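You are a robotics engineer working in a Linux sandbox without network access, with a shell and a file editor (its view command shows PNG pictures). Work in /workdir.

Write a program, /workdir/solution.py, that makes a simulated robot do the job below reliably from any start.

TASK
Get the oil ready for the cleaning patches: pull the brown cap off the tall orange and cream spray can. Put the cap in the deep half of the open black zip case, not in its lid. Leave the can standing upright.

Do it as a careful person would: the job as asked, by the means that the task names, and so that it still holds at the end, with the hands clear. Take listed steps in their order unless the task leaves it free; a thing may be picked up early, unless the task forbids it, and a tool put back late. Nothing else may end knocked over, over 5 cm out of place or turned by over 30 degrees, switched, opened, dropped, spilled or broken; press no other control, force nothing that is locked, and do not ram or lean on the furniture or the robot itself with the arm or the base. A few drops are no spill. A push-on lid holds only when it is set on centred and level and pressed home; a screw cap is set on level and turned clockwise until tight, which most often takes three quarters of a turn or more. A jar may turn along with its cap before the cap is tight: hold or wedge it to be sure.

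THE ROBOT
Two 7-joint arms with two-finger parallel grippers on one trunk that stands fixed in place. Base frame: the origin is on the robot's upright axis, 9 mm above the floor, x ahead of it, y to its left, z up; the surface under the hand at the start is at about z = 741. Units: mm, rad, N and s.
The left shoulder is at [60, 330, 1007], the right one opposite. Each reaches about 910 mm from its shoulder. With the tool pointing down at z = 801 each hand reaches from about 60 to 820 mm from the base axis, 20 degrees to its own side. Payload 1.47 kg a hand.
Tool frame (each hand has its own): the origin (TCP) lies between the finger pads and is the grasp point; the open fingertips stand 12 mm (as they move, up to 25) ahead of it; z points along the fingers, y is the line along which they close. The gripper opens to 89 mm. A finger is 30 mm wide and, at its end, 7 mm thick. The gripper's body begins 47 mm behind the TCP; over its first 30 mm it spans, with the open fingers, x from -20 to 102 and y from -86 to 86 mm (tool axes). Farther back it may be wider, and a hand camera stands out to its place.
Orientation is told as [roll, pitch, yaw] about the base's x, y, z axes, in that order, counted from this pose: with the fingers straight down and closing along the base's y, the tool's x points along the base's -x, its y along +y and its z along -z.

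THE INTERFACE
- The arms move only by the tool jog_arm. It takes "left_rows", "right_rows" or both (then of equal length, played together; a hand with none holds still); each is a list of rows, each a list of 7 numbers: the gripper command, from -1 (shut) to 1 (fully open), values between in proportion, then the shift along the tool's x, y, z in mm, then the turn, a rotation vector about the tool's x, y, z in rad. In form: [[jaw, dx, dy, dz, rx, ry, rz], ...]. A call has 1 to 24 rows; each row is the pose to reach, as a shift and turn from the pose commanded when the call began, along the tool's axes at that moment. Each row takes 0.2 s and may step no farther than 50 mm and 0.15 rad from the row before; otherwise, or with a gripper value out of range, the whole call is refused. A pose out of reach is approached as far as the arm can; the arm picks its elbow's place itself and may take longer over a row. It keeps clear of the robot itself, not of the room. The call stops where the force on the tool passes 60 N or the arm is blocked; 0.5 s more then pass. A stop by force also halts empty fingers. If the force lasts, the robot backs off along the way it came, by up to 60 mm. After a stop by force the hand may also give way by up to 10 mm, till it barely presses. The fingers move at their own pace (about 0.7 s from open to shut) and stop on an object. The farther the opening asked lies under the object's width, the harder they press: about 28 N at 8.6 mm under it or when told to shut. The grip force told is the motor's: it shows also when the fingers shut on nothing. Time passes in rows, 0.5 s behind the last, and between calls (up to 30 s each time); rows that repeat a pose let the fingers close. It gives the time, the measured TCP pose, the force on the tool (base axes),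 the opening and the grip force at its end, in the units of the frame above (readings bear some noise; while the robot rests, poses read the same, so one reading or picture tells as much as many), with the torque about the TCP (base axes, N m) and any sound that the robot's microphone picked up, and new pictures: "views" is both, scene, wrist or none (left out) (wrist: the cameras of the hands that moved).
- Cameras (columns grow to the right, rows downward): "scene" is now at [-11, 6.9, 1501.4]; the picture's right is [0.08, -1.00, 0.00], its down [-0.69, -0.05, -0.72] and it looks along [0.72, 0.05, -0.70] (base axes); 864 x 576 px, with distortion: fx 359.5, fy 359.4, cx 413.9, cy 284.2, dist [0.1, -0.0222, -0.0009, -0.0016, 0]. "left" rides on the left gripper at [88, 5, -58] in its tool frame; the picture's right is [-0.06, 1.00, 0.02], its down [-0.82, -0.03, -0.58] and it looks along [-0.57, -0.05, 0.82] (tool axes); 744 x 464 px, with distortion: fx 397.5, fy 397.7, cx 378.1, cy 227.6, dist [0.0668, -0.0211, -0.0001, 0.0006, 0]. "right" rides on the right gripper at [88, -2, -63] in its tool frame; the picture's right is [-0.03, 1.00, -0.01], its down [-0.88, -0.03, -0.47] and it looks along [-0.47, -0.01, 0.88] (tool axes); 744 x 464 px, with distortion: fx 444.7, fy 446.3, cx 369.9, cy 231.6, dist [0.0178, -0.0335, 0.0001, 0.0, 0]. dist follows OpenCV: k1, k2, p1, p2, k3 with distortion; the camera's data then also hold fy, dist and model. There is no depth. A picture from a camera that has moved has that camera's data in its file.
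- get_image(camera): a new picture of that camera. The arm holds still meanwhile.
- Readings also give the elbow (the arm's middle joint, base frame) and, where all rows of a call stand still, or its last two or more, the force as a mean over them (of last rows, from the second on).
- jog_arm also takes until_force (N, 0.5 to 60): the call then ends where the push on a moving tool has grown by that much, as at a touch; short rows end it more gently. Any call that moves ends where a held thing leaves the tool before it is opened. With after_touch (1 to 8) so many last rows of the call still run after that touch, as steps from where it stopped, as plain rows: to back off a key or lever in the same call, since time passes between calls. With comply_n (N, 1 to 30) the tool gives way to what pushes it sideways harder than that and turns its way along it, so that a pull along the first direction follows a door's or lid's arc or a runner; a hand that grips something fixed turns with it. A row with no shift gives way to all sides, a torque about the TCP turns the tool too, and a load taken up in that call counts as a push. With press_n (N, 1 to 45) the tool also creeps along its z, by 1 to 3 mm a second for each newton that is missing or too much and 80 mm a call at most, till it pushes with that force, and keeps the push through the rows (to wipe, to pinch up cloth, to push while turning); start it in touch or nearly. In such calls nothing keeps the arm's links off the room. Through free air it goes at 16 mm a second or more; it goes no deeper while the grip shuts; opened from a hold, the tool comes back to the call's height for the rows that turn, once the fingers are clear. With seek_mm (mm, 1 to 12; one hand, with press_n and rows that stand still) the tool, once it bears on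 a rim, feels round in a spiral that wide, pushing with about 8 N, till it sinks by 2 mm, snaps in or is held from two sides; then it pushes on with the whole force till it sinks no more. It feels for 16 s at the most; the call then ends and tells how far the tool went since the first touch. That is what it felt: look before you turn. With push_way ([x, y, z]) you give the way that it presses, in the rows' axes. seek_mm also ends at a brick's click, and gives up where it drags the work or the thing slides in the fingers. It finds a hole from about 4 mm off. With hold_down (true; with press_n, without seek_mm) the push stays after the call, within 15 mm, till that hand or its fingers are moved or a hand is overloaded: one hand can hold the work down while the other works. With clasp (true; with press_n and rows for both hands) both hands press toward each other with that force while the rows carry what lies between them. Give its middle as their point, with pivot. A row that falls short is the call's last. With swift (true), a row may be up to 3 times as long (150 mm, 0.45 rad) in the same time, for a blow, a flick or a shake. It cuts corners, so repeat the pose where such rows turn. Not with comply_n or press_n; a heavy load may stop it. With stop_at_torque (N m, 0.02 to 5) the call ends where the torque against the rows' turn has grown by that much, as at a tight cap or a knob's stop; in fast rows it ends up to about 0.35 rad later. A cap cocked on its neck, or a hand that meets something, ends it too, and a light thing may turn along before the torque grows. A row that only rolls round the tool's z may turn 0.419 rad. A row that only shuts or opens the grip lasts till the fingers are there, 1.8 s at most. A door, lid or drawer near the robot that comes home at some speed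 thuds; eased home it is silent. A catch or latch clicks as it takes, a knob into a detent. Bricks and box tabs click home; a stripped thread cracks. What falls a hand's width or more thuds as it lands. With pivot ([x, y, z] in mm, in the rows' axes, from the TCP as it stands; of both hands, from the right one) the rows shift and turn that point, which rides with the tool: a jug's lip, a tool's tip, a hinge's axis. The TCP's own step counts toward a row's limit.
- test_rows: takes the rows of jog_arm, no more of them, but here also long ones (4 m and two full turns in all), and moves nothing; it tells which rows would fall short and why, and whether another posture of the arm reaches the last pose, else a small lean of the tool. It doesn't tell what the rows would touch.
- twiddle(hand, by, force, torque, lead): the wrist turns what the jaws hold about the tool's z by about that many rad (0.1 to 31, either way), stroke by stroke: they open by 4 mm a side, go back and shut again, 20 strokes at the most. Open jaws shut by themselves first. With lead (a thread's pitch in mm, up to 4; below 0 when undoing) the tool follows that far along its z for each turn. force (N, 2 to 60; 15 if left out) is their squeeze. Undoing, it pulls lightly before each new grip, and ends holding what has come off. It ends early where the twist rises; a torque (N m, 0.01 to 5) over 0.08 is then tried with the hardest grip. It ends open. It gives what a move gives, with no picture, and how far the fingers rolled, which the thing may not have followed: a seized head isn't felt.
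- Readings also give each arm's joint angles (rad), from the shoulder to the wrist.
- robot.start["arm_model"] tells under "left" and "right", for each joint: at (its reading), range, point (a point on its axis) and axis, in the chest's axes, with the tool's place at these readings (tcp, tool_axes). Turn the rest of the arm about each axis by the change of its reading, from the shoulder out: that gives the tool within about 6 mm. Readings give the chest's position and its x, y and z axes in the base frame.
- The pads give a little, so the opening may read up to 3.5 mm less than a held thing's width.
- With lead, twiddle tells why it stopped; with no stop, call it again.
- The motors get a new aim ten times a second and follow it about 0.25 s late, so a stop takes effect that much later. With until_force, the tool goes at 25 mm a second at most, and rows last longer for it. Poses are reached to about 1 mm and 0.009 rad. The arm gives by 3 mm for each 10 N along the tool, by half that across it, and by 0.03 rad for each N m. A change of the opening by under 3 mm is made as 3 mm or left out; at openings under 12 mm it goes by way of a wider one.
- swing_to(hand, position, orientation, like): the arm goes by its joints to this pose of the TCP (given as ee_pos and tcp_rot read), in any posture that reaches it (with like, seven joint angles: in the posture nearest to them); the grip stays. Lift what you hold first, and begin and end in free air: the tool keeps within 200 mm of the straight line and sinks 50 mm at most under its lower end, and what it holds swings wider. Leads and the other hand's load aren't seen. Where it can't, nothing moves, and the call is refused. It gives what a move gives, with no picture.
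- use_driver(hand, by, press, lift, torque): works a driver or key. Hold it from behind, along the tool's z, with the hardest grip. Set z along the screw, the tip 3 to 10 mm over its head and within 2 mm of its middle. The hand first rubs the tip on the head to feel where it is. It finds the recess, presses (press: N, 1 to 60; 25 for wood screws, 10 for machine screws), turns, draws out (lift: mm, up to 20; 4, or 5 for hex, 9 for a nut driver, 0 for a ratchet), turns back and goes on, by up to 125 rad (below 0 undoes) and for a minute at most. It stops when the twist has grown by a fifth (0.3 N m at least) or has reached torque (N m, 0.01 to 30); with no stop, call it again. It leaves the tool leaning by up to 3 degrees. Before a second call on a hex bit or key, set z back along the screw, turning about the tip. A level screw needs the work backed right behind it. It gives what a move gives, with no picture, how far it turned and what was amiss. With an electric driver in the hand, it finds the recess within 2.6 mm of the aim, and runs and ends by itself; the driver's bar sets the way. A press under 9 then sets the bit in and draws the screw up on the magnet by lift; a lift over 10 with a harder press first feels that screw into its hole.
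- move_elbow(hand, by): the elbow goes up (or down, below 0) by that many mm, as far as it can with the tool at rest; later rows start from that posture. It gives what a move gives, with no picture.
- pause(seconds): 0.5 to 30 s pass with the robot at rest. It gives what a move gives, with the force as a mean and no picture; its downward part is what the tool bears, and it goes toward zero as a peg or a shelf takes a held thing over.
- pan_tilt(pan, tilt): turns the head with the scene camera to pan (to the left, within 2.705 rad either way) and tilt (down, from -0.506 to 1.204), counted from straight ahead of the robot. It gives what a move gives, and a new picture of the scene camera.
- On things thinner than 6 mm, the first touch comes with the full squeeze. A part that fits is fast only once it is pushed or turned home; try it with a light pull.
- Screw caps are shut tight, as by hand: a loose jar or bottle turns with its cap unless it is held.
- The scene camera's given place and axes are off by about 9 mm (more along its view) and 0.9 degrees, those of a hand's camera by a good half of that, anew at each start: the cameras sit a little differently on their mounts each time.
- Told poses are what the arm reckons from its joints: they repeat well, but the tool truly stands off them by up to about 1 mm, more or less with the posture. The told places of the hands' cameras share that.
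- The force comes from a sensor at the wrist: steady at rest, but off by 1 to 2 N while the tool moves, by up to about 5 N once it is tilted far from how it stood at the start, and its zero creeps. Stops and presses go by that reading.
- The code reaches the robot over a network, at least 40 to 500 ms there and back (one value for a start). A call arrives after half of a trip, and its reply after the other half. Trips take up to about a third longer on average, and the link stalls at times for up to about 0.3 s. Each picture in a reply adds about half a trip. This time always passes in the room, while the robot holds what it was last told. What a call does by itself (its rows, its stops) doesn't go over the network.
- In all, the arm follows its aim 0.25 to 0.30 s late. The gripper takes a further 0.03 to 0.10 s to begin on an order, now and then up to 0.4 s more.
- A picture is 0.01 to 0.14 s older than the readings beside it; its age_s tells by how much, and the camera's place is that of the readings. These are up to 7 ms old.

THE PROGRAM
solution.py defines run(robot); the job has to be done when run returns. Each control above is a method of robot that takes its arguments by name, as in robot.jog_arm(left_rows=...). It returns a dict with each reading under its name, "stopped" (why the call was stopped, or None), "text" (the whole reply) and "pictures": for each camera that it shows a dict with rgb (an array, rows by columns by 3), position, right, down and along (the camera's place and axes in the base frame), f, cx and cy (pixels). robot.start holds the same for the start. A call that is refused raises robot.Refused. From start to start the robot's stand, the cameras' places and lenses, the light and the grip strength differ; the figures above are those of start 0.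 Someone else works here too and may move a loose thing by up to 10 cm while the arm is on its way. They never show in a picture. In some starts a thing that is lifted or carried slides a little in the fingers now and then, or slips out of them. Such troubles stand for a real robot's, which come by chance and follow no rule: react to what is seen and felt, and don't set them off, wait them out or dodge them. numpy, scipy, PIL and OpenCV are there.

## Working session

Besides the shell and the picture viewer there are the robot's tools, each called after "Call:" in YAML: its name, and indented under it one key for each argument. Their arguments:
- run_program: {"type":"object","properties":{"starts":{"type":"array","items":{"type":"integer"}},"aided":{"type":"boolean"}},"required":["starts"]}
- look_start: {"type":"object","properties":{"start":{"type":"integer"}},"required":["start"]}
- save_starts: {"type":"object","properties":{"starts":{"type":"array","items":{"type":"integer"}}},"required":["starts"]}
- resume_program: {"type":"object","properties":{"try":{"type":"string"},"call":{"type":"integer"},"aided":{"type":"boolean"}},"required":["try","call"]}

Start 0 reads:
time_s: 0.0
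left_ee_pos: [375.1, 113.6, 1072.5]
left_tcp_rot: [0.0, 0.0, 0.002]
left_force: [0.0, 0.0, 0.0]
left_wrist_torque: [0.0, 0.0, 0.0]
left_finger_gap: 88.7
left_finger_force: 0.1
left_joint angles: [0.899, -0.339, -0.246, 2.068, -0.082, 1.405, -2.461]
left_elbow: [39.1, 377.2, 1300.1]
right_ee_pos: [412.3, -210.5, 1046.0]
right_tcp_rot: [0.0, 0.0, 0.0]
right_force: [0.0, 0.0, 0.0]
right_wrist_torque: [0.0, 0.0, 0.0]
right_finger_gap: 88.7
right_finger_force: 0.0
right_joint angles: [1.136, -0.478, -0.653, 2.164, -0.288, 1.375, -2.543]
right_elbow: [48.1, -431.9, 1285.9]
chest position: [0.1, -0.2, 1007.1]
chest axes: [[1.0, -0.0002, 0.0], [0.0002, 1.0, 0.0], [0.0, 0.0, 1.0]]
head pan, tilt: [0.077, 0.77]
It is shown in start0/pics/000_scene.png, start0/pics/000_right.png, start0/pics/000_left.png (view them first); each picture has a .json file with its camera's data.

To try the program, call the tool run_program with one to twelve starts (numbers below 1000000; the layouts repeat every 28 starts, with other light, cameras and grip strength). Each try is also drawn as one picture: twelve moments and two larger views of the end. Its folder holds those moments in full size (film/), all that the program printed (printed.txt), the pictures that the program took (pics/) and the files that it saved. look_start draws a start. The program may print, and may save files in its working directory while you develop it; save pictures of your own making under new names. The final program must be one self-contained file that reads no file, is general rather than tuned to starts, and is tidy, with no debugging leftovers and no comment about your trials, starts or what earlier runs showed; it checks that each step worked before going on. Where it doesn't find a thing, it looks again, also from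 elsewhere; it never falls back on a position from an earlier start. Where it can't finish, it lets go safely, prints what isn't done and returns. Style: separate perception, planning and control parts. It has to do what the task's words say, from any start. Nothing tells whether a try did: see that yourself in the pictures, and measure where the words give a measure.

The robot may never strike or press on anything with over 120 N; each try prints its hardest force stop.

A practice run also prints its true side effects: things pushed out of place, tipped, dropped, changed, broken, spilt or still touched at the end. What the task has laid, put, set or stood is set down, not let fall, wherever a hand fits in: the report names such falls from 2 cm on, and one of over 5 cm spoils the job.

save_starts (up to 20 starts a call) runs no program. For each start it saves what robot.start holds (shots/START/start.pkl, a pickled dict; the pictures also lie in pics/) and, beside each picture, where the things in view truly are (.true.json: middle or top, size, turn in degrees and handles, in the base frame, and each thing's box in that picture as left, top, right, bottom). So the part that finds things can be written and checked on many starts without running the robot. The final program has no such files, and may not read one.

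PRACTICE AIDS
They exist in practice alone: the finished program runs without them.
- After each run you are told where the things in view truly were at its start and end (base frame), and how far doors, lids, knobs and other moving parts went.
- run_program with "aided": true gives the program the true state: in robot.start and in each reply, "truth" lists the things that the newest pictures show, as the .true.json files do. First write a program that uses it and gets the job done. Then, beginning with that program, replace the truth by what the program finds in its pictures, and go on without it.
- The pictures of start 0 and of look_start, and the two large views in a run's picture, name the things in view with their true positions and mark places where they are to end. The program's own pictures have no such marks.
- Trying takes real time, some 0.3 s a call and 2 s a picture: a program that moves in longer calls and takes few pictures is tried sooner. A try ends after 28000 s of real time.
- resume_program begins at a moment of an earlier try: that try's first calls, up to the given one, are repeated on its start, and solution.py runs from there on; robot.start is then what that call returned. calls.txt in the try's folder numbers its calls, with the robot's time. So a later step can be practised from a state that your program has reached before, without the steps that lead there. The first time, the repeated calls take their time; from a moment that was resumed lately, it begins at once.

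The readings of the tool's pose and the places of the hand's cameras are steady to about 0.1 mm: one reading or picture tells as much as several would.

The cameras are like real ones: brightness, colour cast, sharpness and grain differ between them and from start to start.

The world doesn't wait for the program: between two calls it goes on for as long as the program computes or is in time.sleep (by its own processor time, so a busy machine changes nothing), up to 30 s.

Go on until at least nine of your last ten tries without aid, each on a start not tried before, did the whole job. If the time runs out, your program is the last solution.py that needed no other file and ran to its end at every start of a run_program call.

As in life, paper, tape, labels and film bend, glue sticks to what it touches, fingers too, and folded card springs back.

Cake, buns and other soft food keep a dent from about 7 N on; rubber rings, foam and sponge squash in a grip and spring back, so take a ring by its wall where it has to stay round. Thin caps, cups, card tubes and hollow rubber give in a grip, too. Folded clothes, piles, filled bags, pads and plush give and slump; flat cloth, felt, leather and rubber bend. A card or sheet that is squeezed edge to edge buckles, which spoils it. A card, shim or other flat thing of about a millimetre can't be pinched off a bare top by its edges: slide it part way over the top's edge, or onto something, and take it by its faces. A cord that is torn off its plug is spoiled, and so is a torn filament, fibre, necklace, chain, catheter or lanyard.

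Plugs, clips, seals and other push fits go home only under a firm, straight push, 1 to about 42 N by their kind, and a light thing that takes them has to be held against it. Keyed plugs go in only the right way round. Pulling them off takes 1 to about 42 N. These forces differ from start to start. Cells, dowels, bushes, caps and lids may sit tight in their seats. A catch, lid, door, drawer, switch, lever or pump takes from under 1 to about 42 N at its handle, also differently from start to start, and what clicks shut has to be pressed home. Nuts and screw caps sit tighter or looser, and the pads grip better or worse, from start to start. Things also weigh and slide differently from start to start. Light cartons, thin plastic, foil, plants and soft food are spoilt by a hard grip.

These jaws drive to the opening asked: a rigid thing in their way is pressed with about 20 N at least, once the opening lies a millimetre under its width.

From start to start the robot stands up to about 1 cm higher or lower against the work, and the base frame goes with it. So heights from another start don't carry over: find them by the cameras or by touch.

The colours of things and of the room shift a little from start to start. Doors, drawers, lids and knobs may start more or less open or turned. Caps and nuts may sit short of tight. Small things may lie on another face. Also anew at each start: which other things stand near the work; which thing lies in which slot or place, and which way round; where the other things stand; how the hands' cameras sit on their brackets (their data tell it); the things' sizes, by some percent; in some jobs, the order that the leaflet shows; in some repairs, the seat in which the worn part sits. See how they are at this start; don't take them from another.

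```bash
cd /workdir; ls -laR . | head -50; cat start0/pics/*.json; nproc; python3 -c "import cv2, numpy, scipy; print(cv2.__version__, numpy.__version__, scipy.__version__)"; python3 --version
```

```text
.:
total 16
drwxr-xr-x  4 agent agent 4096 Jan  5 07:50 .
drwxr-xr-x 22 root  root  4096 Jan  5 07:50 ..
drwxr-xr-x  2 agent agent 4096 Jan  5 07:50 pics
drwxr-xr-x  3 agent agent 4096 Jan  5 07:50 start0

./pics:
total 8
drwxr-xr-x 2 agent agent 4096 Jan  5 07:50 .
drwxr-xr-x 4 agent agent 4096 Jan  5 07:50 ..

./start0:
total 12
drwxr-xr-x 3 agent agent 4096 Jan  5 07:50 .
drwxr-xr-x 4 agent agent 4096 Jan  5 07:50 ..
drwxr-xr-x 2 agent agent 4096 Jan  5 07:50 pics

./start0/pics:
total 1648
drwxr-xr-x 2 agent agent   4096 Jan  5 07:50 .
drwxr-xr-x 3 agent agent   4096 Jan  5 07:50 ..
-rw-r--r-- 1 agent agent    276 Jan  1  1970 000_left.json
-rw-r--r-- 1 agent agent 549936 Jan  1  1970 000_left.png
-rw-r--r-- 1 agent agent    271 Jan  1  1970 000_right.json
-rw-r--r-- 1 agent agent 428468 Jan  1  1970 000_right.png
-rw-r--r-- 1 agent agent    270 Jan  1  1970 000_scene.json
-rw-r--r-- 1 agent agent 682684 Jan  1  1970 000_scene.png
{"position": [286.0, 118.0, 1131.3], "right": [0.0555, 0.9982, -0.0237], "down": [0.8161, -0.0317, 0.577], "along": [0.5752, -0.0514, -0.8164], "f": 397.5, "cx": 378.1, "cy": 227.6, "fy": 397.7, "dist": [0.0668, -0.0211, -0.0001, 0.0006, 0], "model": "radial", "age_s": 0.092}{"position": [323.7, -212.8, 1108.8], "right": [0.0344, 0.9994, 0.0079], "down": [0.882, -0.034, 0.4701], "along": [0.4701, -0.0093, -0.8825], "f": 444.7, "cx": 369.9, "cy": 231.6, "fy": 446.3, "dist": [0.0178, -0.0335, 0.0001, 0.0, 0], "model": "radial", "age_s": 0.077}{"position": [-11.0, 6.9, 1501.4], "right": [0.076, -0.9971, 0.0], "down": [-0.6939, -0.0529, -0.7181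], "along": [0.7161, 0.0546, -0.6959], "f": 359.5, "cx": 413.9, "cy": 284.2, "fy": 359.4, "dist": [0.1, -0.0222, -0.0009, -0.0016, 0], "model": "radial", "age_s": 0.084}2
4.12.0 2.3.5 1.16.1
Python 3.13.15
```

View /workdir/start0/pics/000_scene.png

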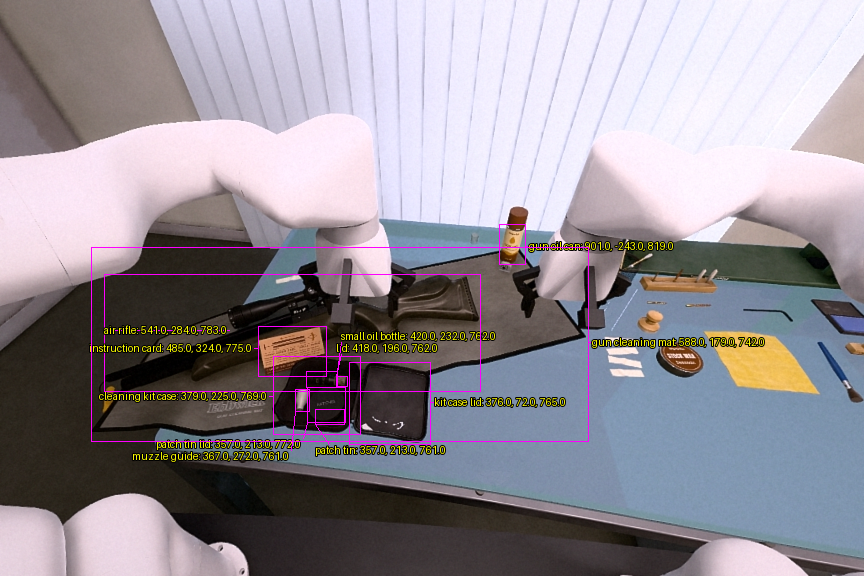

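View /workdir/start0/pics/000_right.png

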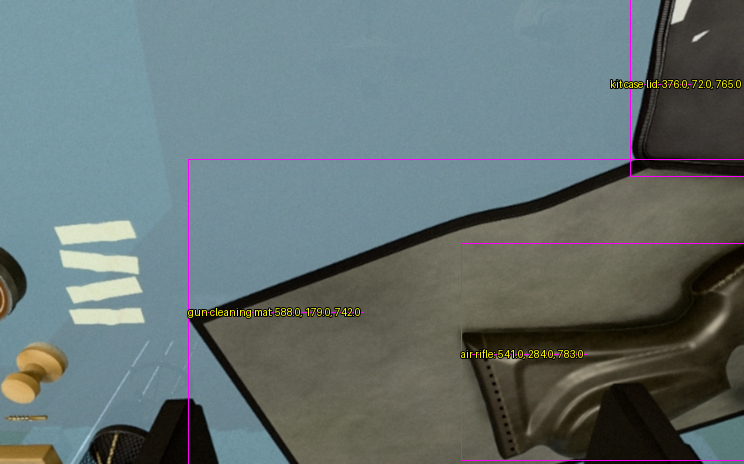

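View /workdir/start0/pics/000_left.png

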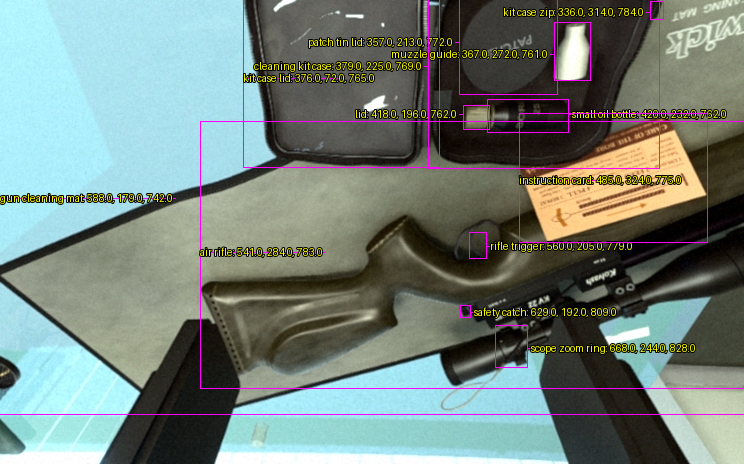

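Call:
save_starts:
  starts: [0,1,2,3,4,5,6,7,8,9,10,11,12,13,14,15]

```text
shots/0: start.pkl, pics/000_scene.true.json, pics/000_right.true.json, pics/000_left.true.json
shots/1: start.pkl, pics/000_scene.true.json, pics/000_right.true.json, pics/000_left.true.json
shots/2: start.pkl, pics/000_scene.true.json, pics/000_right.true.json, pics/000_left.true.json
shots/3: start.pkl, pics/000_scene.true.json, pics/000_right.true.json, pics/000_left.true.json
shots/4: start.pkl, pics/000_scene.true.json, pics/000_right.true.json, pics/000_left.true.json
shots/5: start.pkl, pics/000_scene.true.json, pics/000_right.true.json, pics/000_left.true.json
shots/6: start.pkl, pics/000_scene.true.json, pics/000_right.true.json, pics/000_left.true.json
shots/7: start.pkl, pics/000_scene.true.json, pics/000_right.true.json, pics/000_left.true.json
shots/8: start.pkl, pics/000_scene.true.json, pics/000_right.true.json, pics/000_left.true.json
shots/9: start.pkl, pics/000_scene.true.json, pics/000_right.true.json, pics/000_left.true.json
shots/10: start.pkl, pics/000_scene.true.json, pics/000_right.true.json, pics/000_left.true.json
shots/11: start.pkl, pics/000_scene.true.json, pics/000_right.true.json, pics/000_left.true.json
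shots/12: start.pkl, pics/000_scene.true.json, pics/000_right.true.json, pics/000_left.true.json
shots/13: start.pkl, pics/000_scene.true.json, pics/000_right.true.json, pics/000_left.true.json
shots/14: start.pkl, pics/000_scene.true.json, pics/000_right.true.json, pics/000_left.true.json
shots/15: start.pkl, pics/000_scene.true.json, pics/000_right.true.json, pics/000_left.true.json
```

```bash
cd /workdir; ls shots/0 shots/0/pics; cat shots/0/pics/000_scene.true.json; python3 -c "
import pickle
s=pickle.load(open('shots/0/start.pkl','rb'))
for k,v in s.items():
    if k=='pictures':
        for c,p in v.items(): print(c,{kk:(vv if kk!='rgb' else vv.shape) for kk,vv in p.items()})
    else: print(k, repr(v))
"
```

```text
shots/0:
pics
start.pkl

shots/0/pics:
000_left.json
000_left.png
000_left.true.json
000_right.json
000_right.png
000_right.true.json
000_scene.json
000_scene.png
000_scene.true.json
{"time_s": 0.0, "things": [{"name": "gun oil can", "centre": [901.0, -243.0, 819.0], "size": [53.0, 53.0, 148.0], "yaw": -102.0, "tilt": 0, "foot_top_z": [745.0, 893.0], "box": [499, 224, 525, 264]}, {"name": "cleaning kit case", "top": [379.0, 230.0, 749.0], "size": [120.0, 114.0], "yaw": -92.0}, {"name": "kit case lid", "centre": [376.0, 72.0, 765.0], "handles": [[374.0, -2.0, 757.0]], "moves": "turns", "axis": [1.0, -0.03, 0.06], "pivot": [376.0, 149.0, 791.0], "now": 189.6, "shut_open": [0.0, 200.0], "box": [349, 362, 430, 444]}, {"name": "patch tin lid", "centre": [357.0, 213.0, 772.0], "size": [75.0, 75.0, 9.0], "yaw": -94.0, "tilt": 0, "foot_top_z": [767.0, 776.0], "box": [307, 387, 345, 422]}, {"name": "lid", "centre": [418.0, 196.0, 762.0], "size": [21.0, 21.0, 20.0], "yaw": 176.0, "tilt": 90, "foot_top_z": [749.0, 775.0], "box": [336, 376, 347, 386]}, {"name":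 "patch tin", "centre": [357.0, 213.0, 761.0], "size": [68.0, 68.0, 24.0], "yaw": -94.0, "tilt": 0, "foot_top_z": [749.0, 773.0], "box": [315, 409, 344, 424]}, {"name": "cleaning kit case", "centre": [379.0, 225.0, 769.0], "size": [165.0, 150.0, 47.0], "yaw": -92.0, "tilt": 0, "foot_top_z": [745.0, 792.0], "box": [273, 356, 360, 434]}, {"name": "small oil bottle", "centre": [420.0, 232.0, 762.0], "size": [27.0, 27.0, 86.0], "yaw": 176.0, "tilt": 90, "foot_top_z": [745.0, 779.0], "box": [306, 371, 337, 387]}, {"name": "muzzle guide", "centre": [367.0, 272.0, 761.0], "size": [25.0, 24.0, 40.0], "yaw": -84.0, "tilt": 90, "foot_top_z": [749.0, 773.0], "box": [295, 389, 309, 411]}, {"name": "kit case zip", "centre": [336.0, 314.0, 784.0], "handles": [[336.0, 317.0, 775.0]], "moves": "slides", "axis": [1.0, -0.03, 0.0], "now": -0.0, "shut_open": [0.0, 92.0]}, {"name": "rifle trigger", "centre": [560.0, 205.0, 779.0], "moves": "turns", "axis": [-0.38, -0.13, 0.92], "pivot": [577.0, 218.0, 787.0], "now": -0.0, "shut_open": [0.0, 10.0]}, {"name": "air rifle", "centre": [541.0, 284.0, 783.0], "size": [854.0, 56.0, 258.0], "yaw": -63.0, "tilt": 67, "foot_top_z": [679.0, 887.0], "box": [104, 274, 480, 391]}, {"name": "safety catch", "centre": [629.0, 192.0, 809.0], "handles": [[631.0, 194.0, 811.0]], "moves": "slides", "axis": [0.38, 0.13, -0.92], "now": -4.0, "shut_open": [-4.0, 4.0]}, {"name": "instruction card", "centre": [485.0, 324.0, 775.0], "corners": [[536.0, 270.0, 805.0], [489.0, 399.0, 805.0], [433.0, 379.0, 746.0], [481.0, 249.0, 745.0]], "top_z": 805.0, "own_corners": [[433.0, 379.0, 746.0], [481.0, 249.0, 745.0], [536.0, 270.0, 805.0], [489.0, 399.0, 805.0]], "lies_open": 0.79, "box": [258, 326, 326, 376]}, {"name": "gun cleaning mat", "centre": [588.0, 179.0, 742.0],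 "corners": [[966.0, -285.0, 743.0], [542.0, 700.0, 717.0], [302.0, 686.0, 728.0], [600.0, -405.0, 743.0]], "top_z": 759.0, "own_corners": [[302.0, 686.0, 728.0], [600.0, -405.0, 743.0], [966.0, -285.0, 743.0], [574.0, 652.0, 725.0]], "lies_open": 1.0, "box": [91, 247, 588, 441]}, {"name": "scope zoom ring", "centre": [668.0, 244.0, 828.0], "handles": [[667.0, 244.0, 828.0]], "moves": "turns", "axis": [-0.46, 0.89, -0.06], "pivot": [667.0, 244.0, 828.0], "now": 0.0, "shut_open": [0.0, 90.0]}]}stopped None
text 'time_s: 0.0\nleft_ee_pos: [375.1, 113.6, 1072.5]\nleft_tcp_rot: [0.0, 0.0, 0.002]\nleft_force: [0.0, 0.0, 0.0]\nleft_wrist_torque: [0.0, 0.0, 0.0]\nleft_finger_gap: 88.7\nleft_finger_force: 0.1\nleft_joint angles: [0.899, -0.339, -0.246, 2.068, -0.082, 1.405, -2.461]\nleft_elbow: [39.1, 377.2, 1300.1]\nright_ee_pos: [412.3, -210.5, 1046.0]\nright_tcp_rot: [0.0, 0.0, 0.0]\nright_force: [0.0, 0.0, 0.0]\nright_wrist_torque: [0.0, 0.0, 0.0]\nright_finger_gap: 88.7\nright_finger_force: 0.0\nright_joint angles: [1.136, -0.478, -0.653, 2.164, -0.288, 1.375, -2.543]\nright_elbow: [48.1, -431.9, 1285.9]\nchest position: [0.1, -0.2, 1007.1]\nchest axes: [[1.0, -0.0002, 0.0], [0.0002, 1.0, 0.0], [0.0, 0.0, 1.0]]\nhead pan, tilt: [0.077, 0.77]'
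time_s 0.0
left_ee_pos [375.1, 113.6, 1072.5]
left_tcp_rot [0.0, 0.0, 0.002]
left_force [0.0, 0.0, 0.0]
left_wrist_torque [0.0, 0.0, 0.0]
left_finger_gap 88.7
left_finger_force 0.1
left_joint angles [0.899, -0.339, -0.246, 2.068, -0.082, 1.405, -2.461]
left_elbow [39.1, 377.2, 1300.1]
right_ee_pos [412.3, -210.5, 1046.0]
right_tcp_rot [0.0, 0.0, 0.0]
right_force [0.0, 0.0, 0.0]
right_wrist_torque [0.0, 0.0, 0.0]
right_finger_gap 88.7
right_finger_force 0.0
right_joint angles [1.136, -0.478, -0.653, 2.164, -0.288, 1.375, -2.543]
right_elbow [48.1, -431.9, 1285.9]
chest position [0.1, -0.2, 1007.1]
chest axes [[1.0, -0.0002, 0.0], [0.0002, 1.0, 0.0], [0.0, 0.0, 1.0]]
head pan, tilt [0.077, 0.77]
scene {'position': array([ -11. ,    6.9, 1501.4]), 'right': array([ 0.076 , -0.9971,  0.    ]), 'down': array([-0.6939, -0.0529, -0.7181]), 'along': array([ 0.7161,  0.0546, -0.6959]), 'f': 359.5, 'cx': 413.9, 'cy': 284.2, 'fy': 359.4, 'dist': array([ 0.1   , -0.0222, -0.0009, -0.0016,  0.    ]), 'model': 'radial', 'age_s': 0.084, 'rgb': (576, 864, 3)}
right {'position': array([ 323.7, -212.8, 1108.8]), 'right': array([0.0344, 0.9994, 0.0079]), 'down': array([ 0.882 , -0.034 ,  0.4701]), 'along': array([ 0.4701, -0.0093, -0.8825]), 'f': 444.7, 'cx': 369.9, 'cy': 231.6, 'fy': 446.3, 'dist': array([ 0.0178, -0.0335,  0.0001,  0.    ,  0.    ]), 'model': 'radial', 'age_s': 0.077, 'rgb': (464, 744, 3)}
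left {'position': array([ 286. ,  118. , 1131.3]), 'right': array([ 0.0555,  0.9982, -0.0237]), 'down': array([ 0.8161, -0.0317,  0.577 ]), 'along': array([ 0.5752, -0.0514, -0.8164]), 'f': 397.5, 'cx': 378.1, 'cy': 227.6, 'fy': 397.7, 'dist': array([ 0.0668, -0.0211, -0.0001,  0.0006,  0.    ]), 'model': 'radial', 'age_s': 0.092, 'rgb': (464, 744, 3)}
arm_model {'left': {'at': [0.89919, -0.33859, -0.24696, 2.06734, -0.08255, 1.40429, -2.46091], 'range': [[-3.05433, 3.05433], [-2.02458, 2.05949], [-3.05433, 3.05433], [-0.05236, 3.15905], [-3.05433, 3.05433], [-1.65806, 3.10669], [-3.05433, 3.05433]], 'point': [[60.0, 330.0, 0.0], [60.0, 330.0, 0.0], [-0.6, 406.2, 276.4], [39.4, 376.6, 293.3], [316.1, 161.3, 312.5], [316.1, 161.3, 312.5], [375.2, 113.5, 215.5]], 'axis': [[0.0, 0.0, -1.0], [0.7828, 0.6223, 0.0], [0.2067, -0.26, -0.9432], [0.6156, 0.7838, -0.0812], [-0.7671, 0.6197, 0.1661], [0.6284, 0.7779, 0.0002], [0.0001, -0.0004, 1.0]], 'slides': [False, False, False, False, False, False, False], 'tcp': [375.2, 113.6, 65.7], 'tool_axes': [[-1.0, -0.0012, 0.0001], [-0.0012, 1.0, 0.0004], [-0.0001, 0.0004, -1.0]]}, 'right': {'at': [1.13708, -0.47874, -0.6524, 2.16508, -0.28885, 1.37619, -2.54242], 'range': [[-3.05433, 3.05433], [-2.02458, 2.05949], [-3.05433, 3.05433], [-0.05236, 3.15905], [-3.05433, 3.05433], [-1.65806, 3.10669], [-3.05433, 3.05433]], 'point': [[60.0, -330.0, 0.0], [60.0, -330.0, 0.0], [3.3, -452.5, 260.1], [47.8, -432.3, 279.3], [349.7, -253.1, 285.8], [349.7, -253.1, 285.8], [412.4, -210.2, 188.8]], 'axis': [[0.0, 0.0, 1.0], [-0.9074, 0.4202, 0.0], [-0.1936, -0.418, 0.8876], [-0.4946, 0.8229, 0.2797], [0.8104, 0.5529, -0.1936], [-0.5635, 0.8261, 0.0002], [-0.0003, 0.0001, -1.0]], 'slides': [False, False, False, False, False, False, False], 'tcp': [412.4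, -210.2, 39.0], 'tool_axes': [[-1.0, 0.0004, 0.0003], [0.0004, 1.0, 0.0001], [-0.0003, 0.0001, -1.0]]}}
```

```bash
cd /workdir; python3 -c "
import json,pickle
import numpy as np
from PIL import Image
for i in range(16):
    t=json.load(open(f'shots/{i}/pics/000_scene.true.json'))['things']
    s=pickle.load(open(f'shots/{i}/start.pkl','rb'))
    print(i, s['left_ee_pos'], s['right_ee_pos'], s['head pan, tilt'], s['chest position'])
    for th in t:
        if any(k in th['name'] for k in ['can','cap','kit case','patch tin','bottle','muzzle']) and 'zip' not in th['name'] and 'tin lid' not in th['name']:
            print('   ',{k:v for k,v in th.items() if k not in ('box','handles','moves','shut_open')})
ims=[Image.fromarray(pickle.load(open(f'shots/{i}/start.pkl','rb'))['pictures']['scene']['rgb']) for i in range(16)]
for k in range(4):
    W=Image.new('RGB',(864*2,576*2))
    for j in range(4): W.paste(ims[4*k+j],((j%2)*864,(j//2)*576))
    W.save(f'pics/m{k}.png')
" | cut -c1-170 | sed "s/'//g; s/\.0//g" | head -70
```

```text
0 [375.1, 113.6, 1072.5] [412.3, -210.5, 1046] [077, 0.77] [0.1, -0.2, 1007.1]
    {name: gun oil can, centre: [901, -243, 819], size: [53, 53, 148], yaw: -102, tilt: 0, foot_top_z: [745, 893]}
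    {name: cleaning kit case, top: [379, 230, 749], size: [120, 114], yaw: -92}
    {name: kit case lid, centre: [376, 72, 765], axis: [1, -03, 06], pivot: [376, 149, 791], now: 189.6}
    {name: patch tin, centre: [357, 213, 761], size: [68, 68, 24], yaw: -94, tilt: 0, foot_top_z: [749, 773]}
    {name: cleaning kit case, centre: [379, 225, 769], size: [165, 150, 47], yaw: -92, tilt: 0, foot_top_z: [745, 792]}
    {name: small oil bottle, centre: [420, 232, 762], size: [27, 27, 86], yaw: 176, tilt: 90, foot_top_z: [745, 779]}
    {name: muzzle guide, centre: [367, 272, 761], size: [25, 24, 40], yaw: -84, tilt: 90, foot_top_z: [749, 773]}
1 [448.1, 116.5, 1026.4] [458.4, -301.9, 1028.1] [091, 0.834] [-0.1, -0, 1007.1]
    {name: gun oil can, centre: [910, -331, 819], size: [53, 53, 148], yaw: -104, tilt: 0, foot_top_z: [745, 893]}
    {name: cleaning kit case, top: [410, 164, 749], size: [120, 114], yaw: -94}
    {name: small oil bottle, centre: [450, 164, 762], size: [27, 27, 86], yaw: 174, tilt: 90, foot_top_z: [745, 779]}
    {name: cleaning kit case, centre: [409, 159, 769], size: [165, 150, 47], yaw: -94, tilt: 0, foot_top_z: [745, 792]}
    {name: patch tin, centre: [386, 148, 761], size: [68, 68, 24], yaw: -96, tilt: 0, foot_top_z: [749, 773]}
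    {name: muzzle guide, centre: [399, 207, 761], size: [25, 24, 40], yaw: -86, tilt: 90, foot_top_z: [749, 773]}
    {name: kit case lid, centre: [400, 6, 765], axis: [1, -08, 06], pivot: [403, 83, 791], now: 189.6}
2 [378.8, 99.7, 1114.9] [343.9, -186.7, 1112.7] [0.368, 0.782] [-0, 0.1, 1007]
    {name: gun oil can, centre: [915, -233, 833], size: [53, 53, 148], yaw: -105, tilt: 0, foot_top_z: [759, 907]}
    {name: cleaning kit case, top: [419, 266, 763], size: [120, 114], yaw: -95}
    {name: kit case lid, centre: [407, 109, 779], axis: [0.99, -09, 06], pivot: [412, 186, 804], now: 189.6}
    {name: patch tin, centre: [396, 251, 775], size: [68, 68, 24], yaw: -97, tilt: 0, foot_top_z: [763, 787]}
    {name: cleaning kit case, centre: [419, 262, 782], size: [165, 150, 47], yaw: -95, tilt: 0, foot_top_z: [759, 806]}
    {name: small oil bottle, centre: [460, 267, 776], size: [27, 27, 86], yaw: 173, tilt: 90, foot_top_z: [759, 793]}
    {name: muzzle guide, centre: [409, 310, 775], size: [25, 24, 40], yaw: -87, tilt: 90, foot_top_z: [763, 787]}
3 [425.5, 182, 1035.7] [345.8, -181.5, 1101.2] [-058, 0.92] [-0.1, -0.2, 1007.1]
    {name: gun oil can, centre: [933, -218, 819], size: [53, 53, 148], yaw: -104, tilt: 0, foot_top_z: [744, 893]}
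    {name: cleaning kit case, top: [431, 275, 749], size: [120, 114], yaw: -94}
    {name: kit case lid, centre: [421, 118, 765], axis: [1, -08, 06], pivot: [425, 194, 790], now: 189.6}
    {name: patch tin, centre: [407, 260, 761], size: [68, 68, 24], yaw: -96, tilt: 0, foot_top_z: [749, 773]}
    {name: cleaning kit case, centre: [430, 271, 768], size: [165, 150, 47], yaw: -94, tilt: 0, foot_top_z: [745, 792]}
    {name: small oil bottle, centre: [471, 276, 762], size: [27, 27, 86], yaw: 174, tilt: 90, foot_top_z: [745, 779]}
    {name: muzzle guide, centre: [420, 318, 761], size: [25, 24, 40], yaw: -86, tilt: 90, foot_top_z: [749, 772]}
4 [418, 197.9, 1053.3] [366.7, -136.6, 1114.4] [0.553, 0.998] [0, -0.1, 1006.9]
    {name: gun oil can, centre: [883, -62, 819], size: [53, 53, 148], yaw: -98, tilt: 0, foot_top_z: [745, 893]}
    {name: cleaning kit case, top: [330, 374, 749], size: [120, 114], yaw: -88}
    {name: kit case lid, centre: [337, 216, 765], axis: [1, 03, 06], pivot: [333, 293, 791], now: 189.6}
    {name: small oil bottle, centre: [370, 379, 762], size: [27, 27, 86], yaw: -180, tilt: 90, foot_top_z: [746, 779]}
    {name: cleaning kit case, centre: [330, 370, 769], size: [165, 150, 47], yaw: -88, tilt: 0, foot_top_z: [745, 792]}
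    {name: patch tin, centre: [308, 356, 761], size: [68, 68, 24], yaw: -90, tilt: 0, foot_top_z: [749, 773]}
    {name: muzzle guide, centre: [315, 416, 761], size: [25, 24, 40], yaw: -80, tilt: 90, foot_top_z: [749, 773]}
5 [381.9, 86.1, 1093.3] [445.4, -323.4, 1040.4] [-0.29, 0.915] [-0, 0.1, 1007.1]
    {name: gun oil can, centre: [889, -284, 825], size: [53, 53, 148], yaw: -102, tilt: 0, foot_top_z: [751, 900]}
    {name: cleaning kit case, top: [371, 194, 756], size: [120, 114], yaw: -92}
    {name: kit case lid, centre: [367, 36, 772], axis: [1, -04, 06], pivot: [368, 113, 797], now: 189.6}
    {name: cleaning kit case, centre: [371, 189, 775], size: [165, 150, 47], yaw: -92, tilt: 0, foot_top_z: [752, 799]}
    {name: patch tin, centre: [349, 178, 768], size: [68, 68, 24], yaw: -94, tilt: 0, foot_top_z: [756, 780]}
    {name: small oil bottle, centre: [412, 196, 769], size: [27, 27, 86], yaw: 176, tilt: 90, foot_top_z: [752, 786]}
    {name: muzzle guide, centre: [359, 236, 767], size: [25, 24, 40], yaw: -84, tilt: 90, foot_top_z: [756, 779]}
6 [384.4, 74.4, 1117.2] [416.8, -278.5, 1128] [0.112, 0.953] [0, 0.1, 1007.1]
    {name: gun oil can, centre: [936, -269, 821], size: [53, 53, 148], yaw: -104, tilt: 0, foot_top_z: [746, 895]}
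    {name: cleaning kit case, top: [430, 220, 751], size: [120, 114], yaw: -94}
    {name: kit case lid, centre: [421, 62, 767], axis: [1, -07, 06], pivot: [424, 139, 792], now: 189.6}
    {name: patch tin, centre: [407, 205, 763], size: [68, 68, 24], yaw: -96, tilt: 0, foot_top_z: [751, 775]}
    {name: cleaning kit case, centre: [429, 215, 770], size: [165, 150, 47], yaw: -94, tilt: 0, foot_top_z: [747, 794]}
    {name: small oil bottle, centre: [470, 221, 764], size: [27, 27, 86], yaw: 174, tilt: 90, foot_top_z: [747, 781]}
    {name: muzzle guide, centre: [419, 263, 763], size: [25, 24, 40], yaw: -86, tilt: 90, foot_top_z: [751, 774]}
7 [359.4, 155.5, 1091] [422.9, -187.5, 1060.4] [068, 0.878] [0, -0.2, 1007]
    {name: gun oil can, centre: [896, -152, 824], size: [53, 53, 148], yaw: -97, tilt: 0, foot_top_z: [750, 898]}
    {name: cleaning kit case, top: [334, 273, 754], size: [120, 114], yaw: -87}
    {name: kit case lid, centre: [345, 115, 770], axis: [1, 05, 06], pivot: [339, 192, 795], now: 189.6}
    {name: cleaning kit case, centre: [334, 268, 773], size: [165, 150, 47], yaw: -87, tilt: 0, foot_top_z: [750, 797]}
    {name: patch tin, centre: [313, 254, 766], size: [68, 68, 24], yaw: -89, tilt: 0, foot_top_z: [754, 778]}
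    {name: small oil bottle, centre: [374, 279, 767], size: [27, 27, 86], yaw: -179, tilt: 90, foot_top_z: [750, 784]}
    {name: muzzle guide, centre: [318, 314, 766], size: [25, 24, 40], yaw: -79, tilt: 90, foot_top_z: [754, 778]}
8 [455.5, 83.4, 1040.9] [404.8, -225.5, 1070.9] [0.251, 0.878] [-0, 0, 1006.9]
    {name: gun oil can, centre: [930, -255, 821], size: [53, 53, 148], yaw: -94, tilt: 0, foot_top_z: [747, 895]}
    {name: cleaning kit case, top: [347, 140, 751], size: [120, 114], yaw: -84}
    {name: small oil bottle, centre: [387, 148, 764], size: [27, 27, 86], yaw: -176, tilt: 90, foot_top_z: [747, 781]}
    {name: cleaning kit case, centre: [348, 136, 770], size: [165, 150, 47], yaw: -84, tilt: 0, foot_top_z: [747, 794]}
    {name: kit case lid, centre: [366, -17, 767], axis: [0.99, 0.11, 06], pivot: [356, 60, 792], now: 189.6}
```

View /workdir/pics/m0.png

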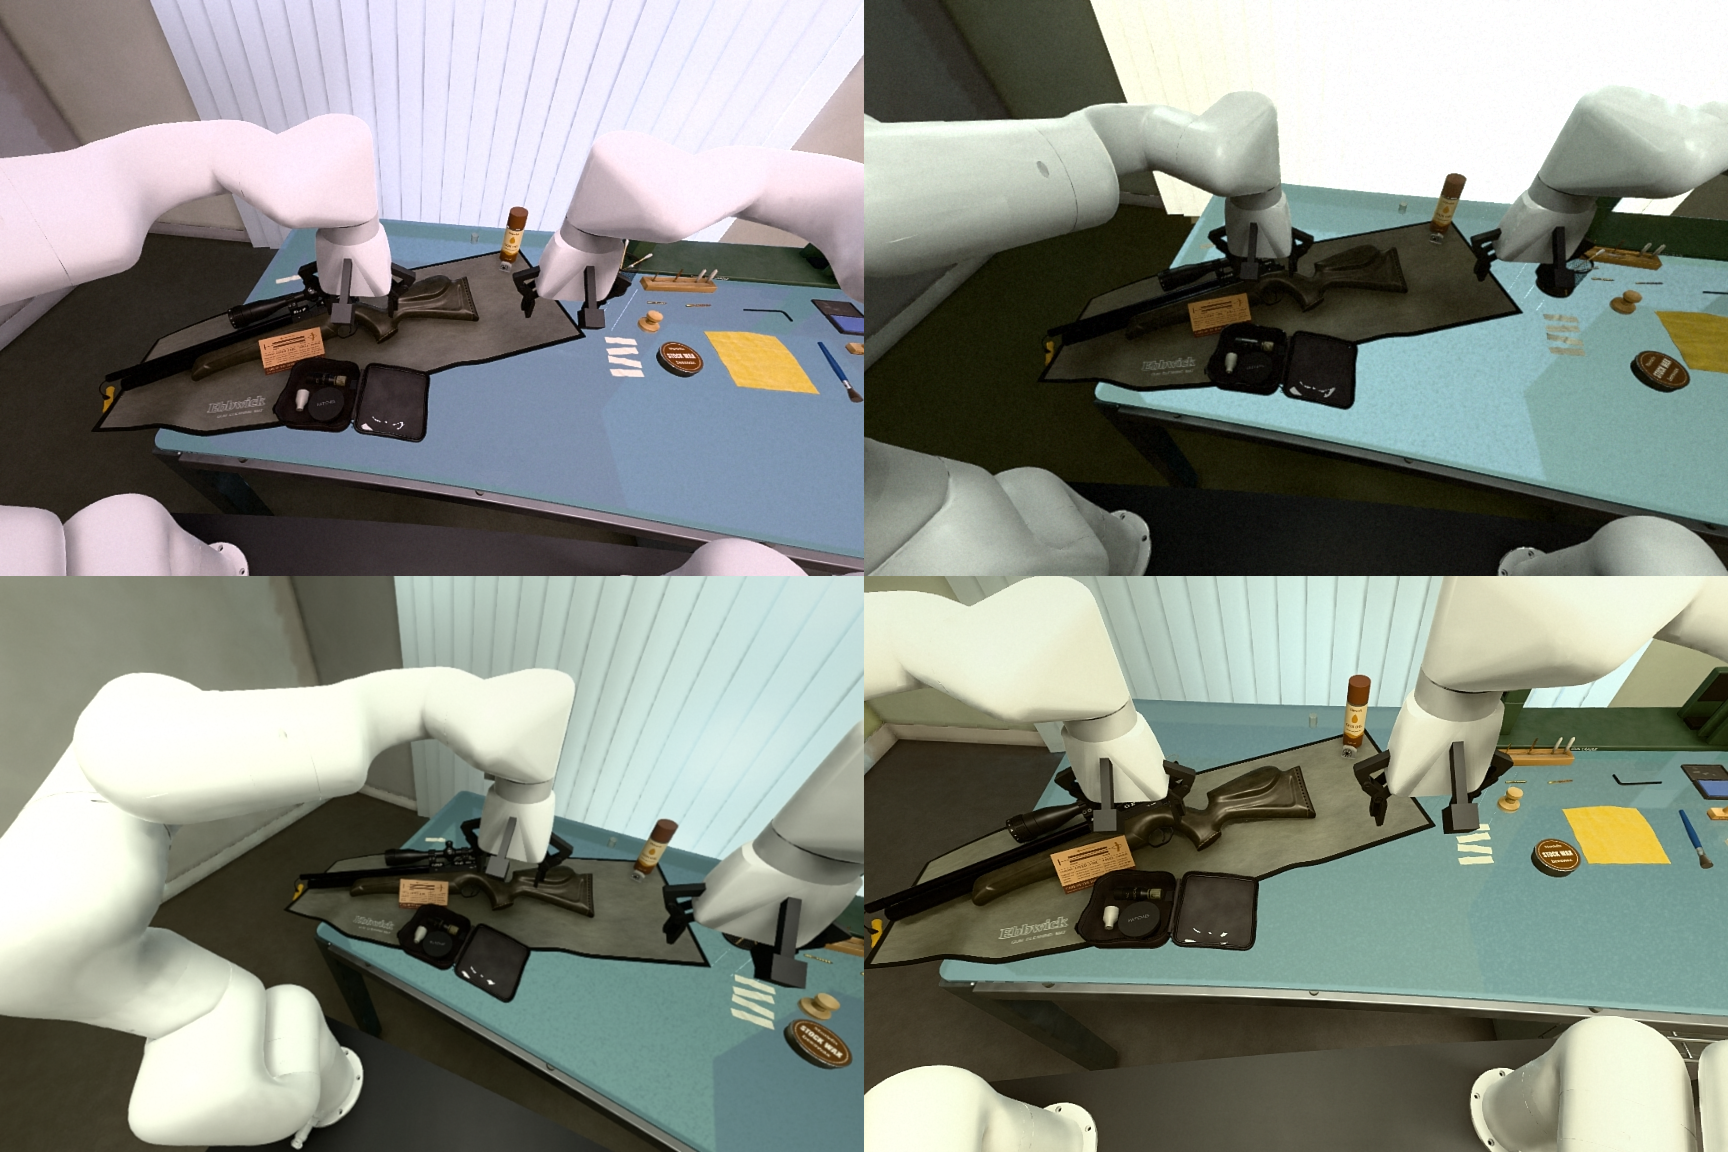

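```bash
cd /workdir; python3 -c "
import json,pickle
import numpy as np
from PIL import Image
names=set()
for i in range(16):
    t=json.load(open(f'shots/{i}/pics/000_scene.true.json'))['things']
    for c in ['left','right']: t+=json.load(open(f'shots/{i}/pics/000_{c}.true.json'))['things']
    names|={th['name'] for th in t}
    can=[th for th in t if th['name']=='gun oil can']
    case=[th for th in t if th['name']=='cleaning kit case' and 'top' in th]
    if can and case:
        c=np.array(can[0]['centre']); k=np.array(case[0]['top']); y=np.radians(case[0]['yaw']+90)
        d=c-k
        print(i,c,can[0]['size'],can[0]['yaw'],k,case[0]['yaw'],case[0]['size'], np.round([np.cos(y)*d[0]+np.sin(y)*d[1], -np.sin(y)*d[0]+np.cos(y)*d[1]]), 'dR',round(np.linalg.norm(c-[60,-330,1007])),'dL',round(np.linalg.norm(c-[60,330,1007])))
    else: print(i,can,case)
print(names)
W=Image.new('RGB',(1600,900))
for i in range(16):
    t=json.load(open(f'shots/{i}/pics/000_scene.true.json'))['things']
    can=[th for th in t if th['name']=='gun oil can']
    if not can or 'box' not in can[0]: continue
    b=can[0]['box']; cx=(b[0]+b[2])//2; cy=(b[1]+b[3])//2
    im=Image.fromarray(pickle.load(open(f'shots/{i}/start.pkl','rb'))['pictures']['scene']['rgb'])
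    W.paste(im.crop((cx-25,cy-56,cx+25,cy+56)).resize((200,448),Image.BICUBIC),((i%8)*200,(i//8)*450))
W.save('pics/cans.png')
"
```

```text
0 [ 901. -243.  819.] [53.0, 53.0, 148.0] -102.0 [379. 230. 749.] -92.0 [120.0, 114.0] [ 538. -454.] dR 866 dL 1035
1 [ 910. -331.  819.] [53.0, 53.0, 148.0] -104.0 [410. 164. 749.] -94.0 [120.0, 114.0] [ 533. -459.] dR 871 dL 1093
2 [ 915. -233.  833.] [53.0, 53.0, 148.0] -105.0 [419. 266. 763.] -95.0 [120.0, 114.0] [ 538. -454.] dR 878 dL 1038
3 [ 933. -218.  819.] [53.0, 53.0, 148.0] -104.0 [431. 275. 749.] -94.0 [120.0, 114.0] [ 535. -457.] dR 900 dL 1048
4 [883. -62. 819.] [53.0, 53.0, 148.0] -98.0 [330. 374. 749.] -88.0 [120.0, 114.0] [ 537. -455.] dR 886 dL 931
5 [ 889. -284.  825.] [53.0, 53.0, 148.0] -102.0 [371. 194. 756.] -92.0 [120.0, 114.0] [ 534. -460.] dR 850 dL 1048
6 [ 936. -269.  821.] [53.0, 53.0, 148.0] -104.0 [430. 220. 751.] -94.0 [120.0, 114.0] [ 539. -453.] dR 898 dL 1077
7 [ 896. -152.  824.] [53.0, 53.0, 148.0] -97.0 [334. 273. 754.] -87.0 [120.0, 114.0] [ 539. -454.] dR 874 dL 982
8 [ 930. -255.  821.] [53.0, 53.0, 148.0] -94.0 [347. 140. 751.] -84.0 [120.0, 114.0] [ 539. -454.] dR 893 dL 1065
9 [ 911. -215.  820.] [53.0, 53.0, 148.0] -98.0 [359. 222. 750.] -88.0 [120.0, 114.0] [ 536. -456.] dR 879 dL 1028
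10 [ 896. -185.  831.] [53.0, 53.0, 148.0] -96.0 [330. 233. 761.] -86.0 [120.0, 114.0] [ 535. -456.] dR 867 dL 998
11 [ 891. -142.  835.] [53.0, 53.0, 148.0] -98.0 [335. 289. 765.] -88.0 [120.0, 114.0] [ 541. -450.] dR 869 dL 971
12 [ 912. -274.  832.] [53.0, 53.0, 148.0] -102.0 [393. 202. 762.] -92.0 [120.0, 114.0] [ 535. -458.] dR 872 dL 1059
13 [ 930. -232.  827.] [53.0, 53.0, 148.0] -95.0 [358. 177. 757.] -85.0 [120.0, 114.0] [ 534. -457.] dR 894 dL 1051
14 [ 921. -320.  821.] [53.0, 53.0, 148.0] -105.0 [422. 176. 751.] -95.0 [120.0, 114.0] [ 540. -451.] dR 881 dL 1095
15 [ 901. -262.  823.] [53.0, 53.0, 148.0] -102.0 [376. 207. 753.] -92.0 [120.0, 114.0] [ 541. -450.] dR 864 dL 1045
{'kit case lid', 'instruction card', 'air rifle', 'safety catch', 'cleaning kit case', 'lid', 'rifle trigger', 'scope zoom ring', 'patch tin', 'cleaning patch', 'muzzle guide', 'gun oil can', 'eyepiece ring', 'small oil bottle', 'kit case zip', 'elevation dial', 'patch tin lid', 'gun cleaning mat'}
```

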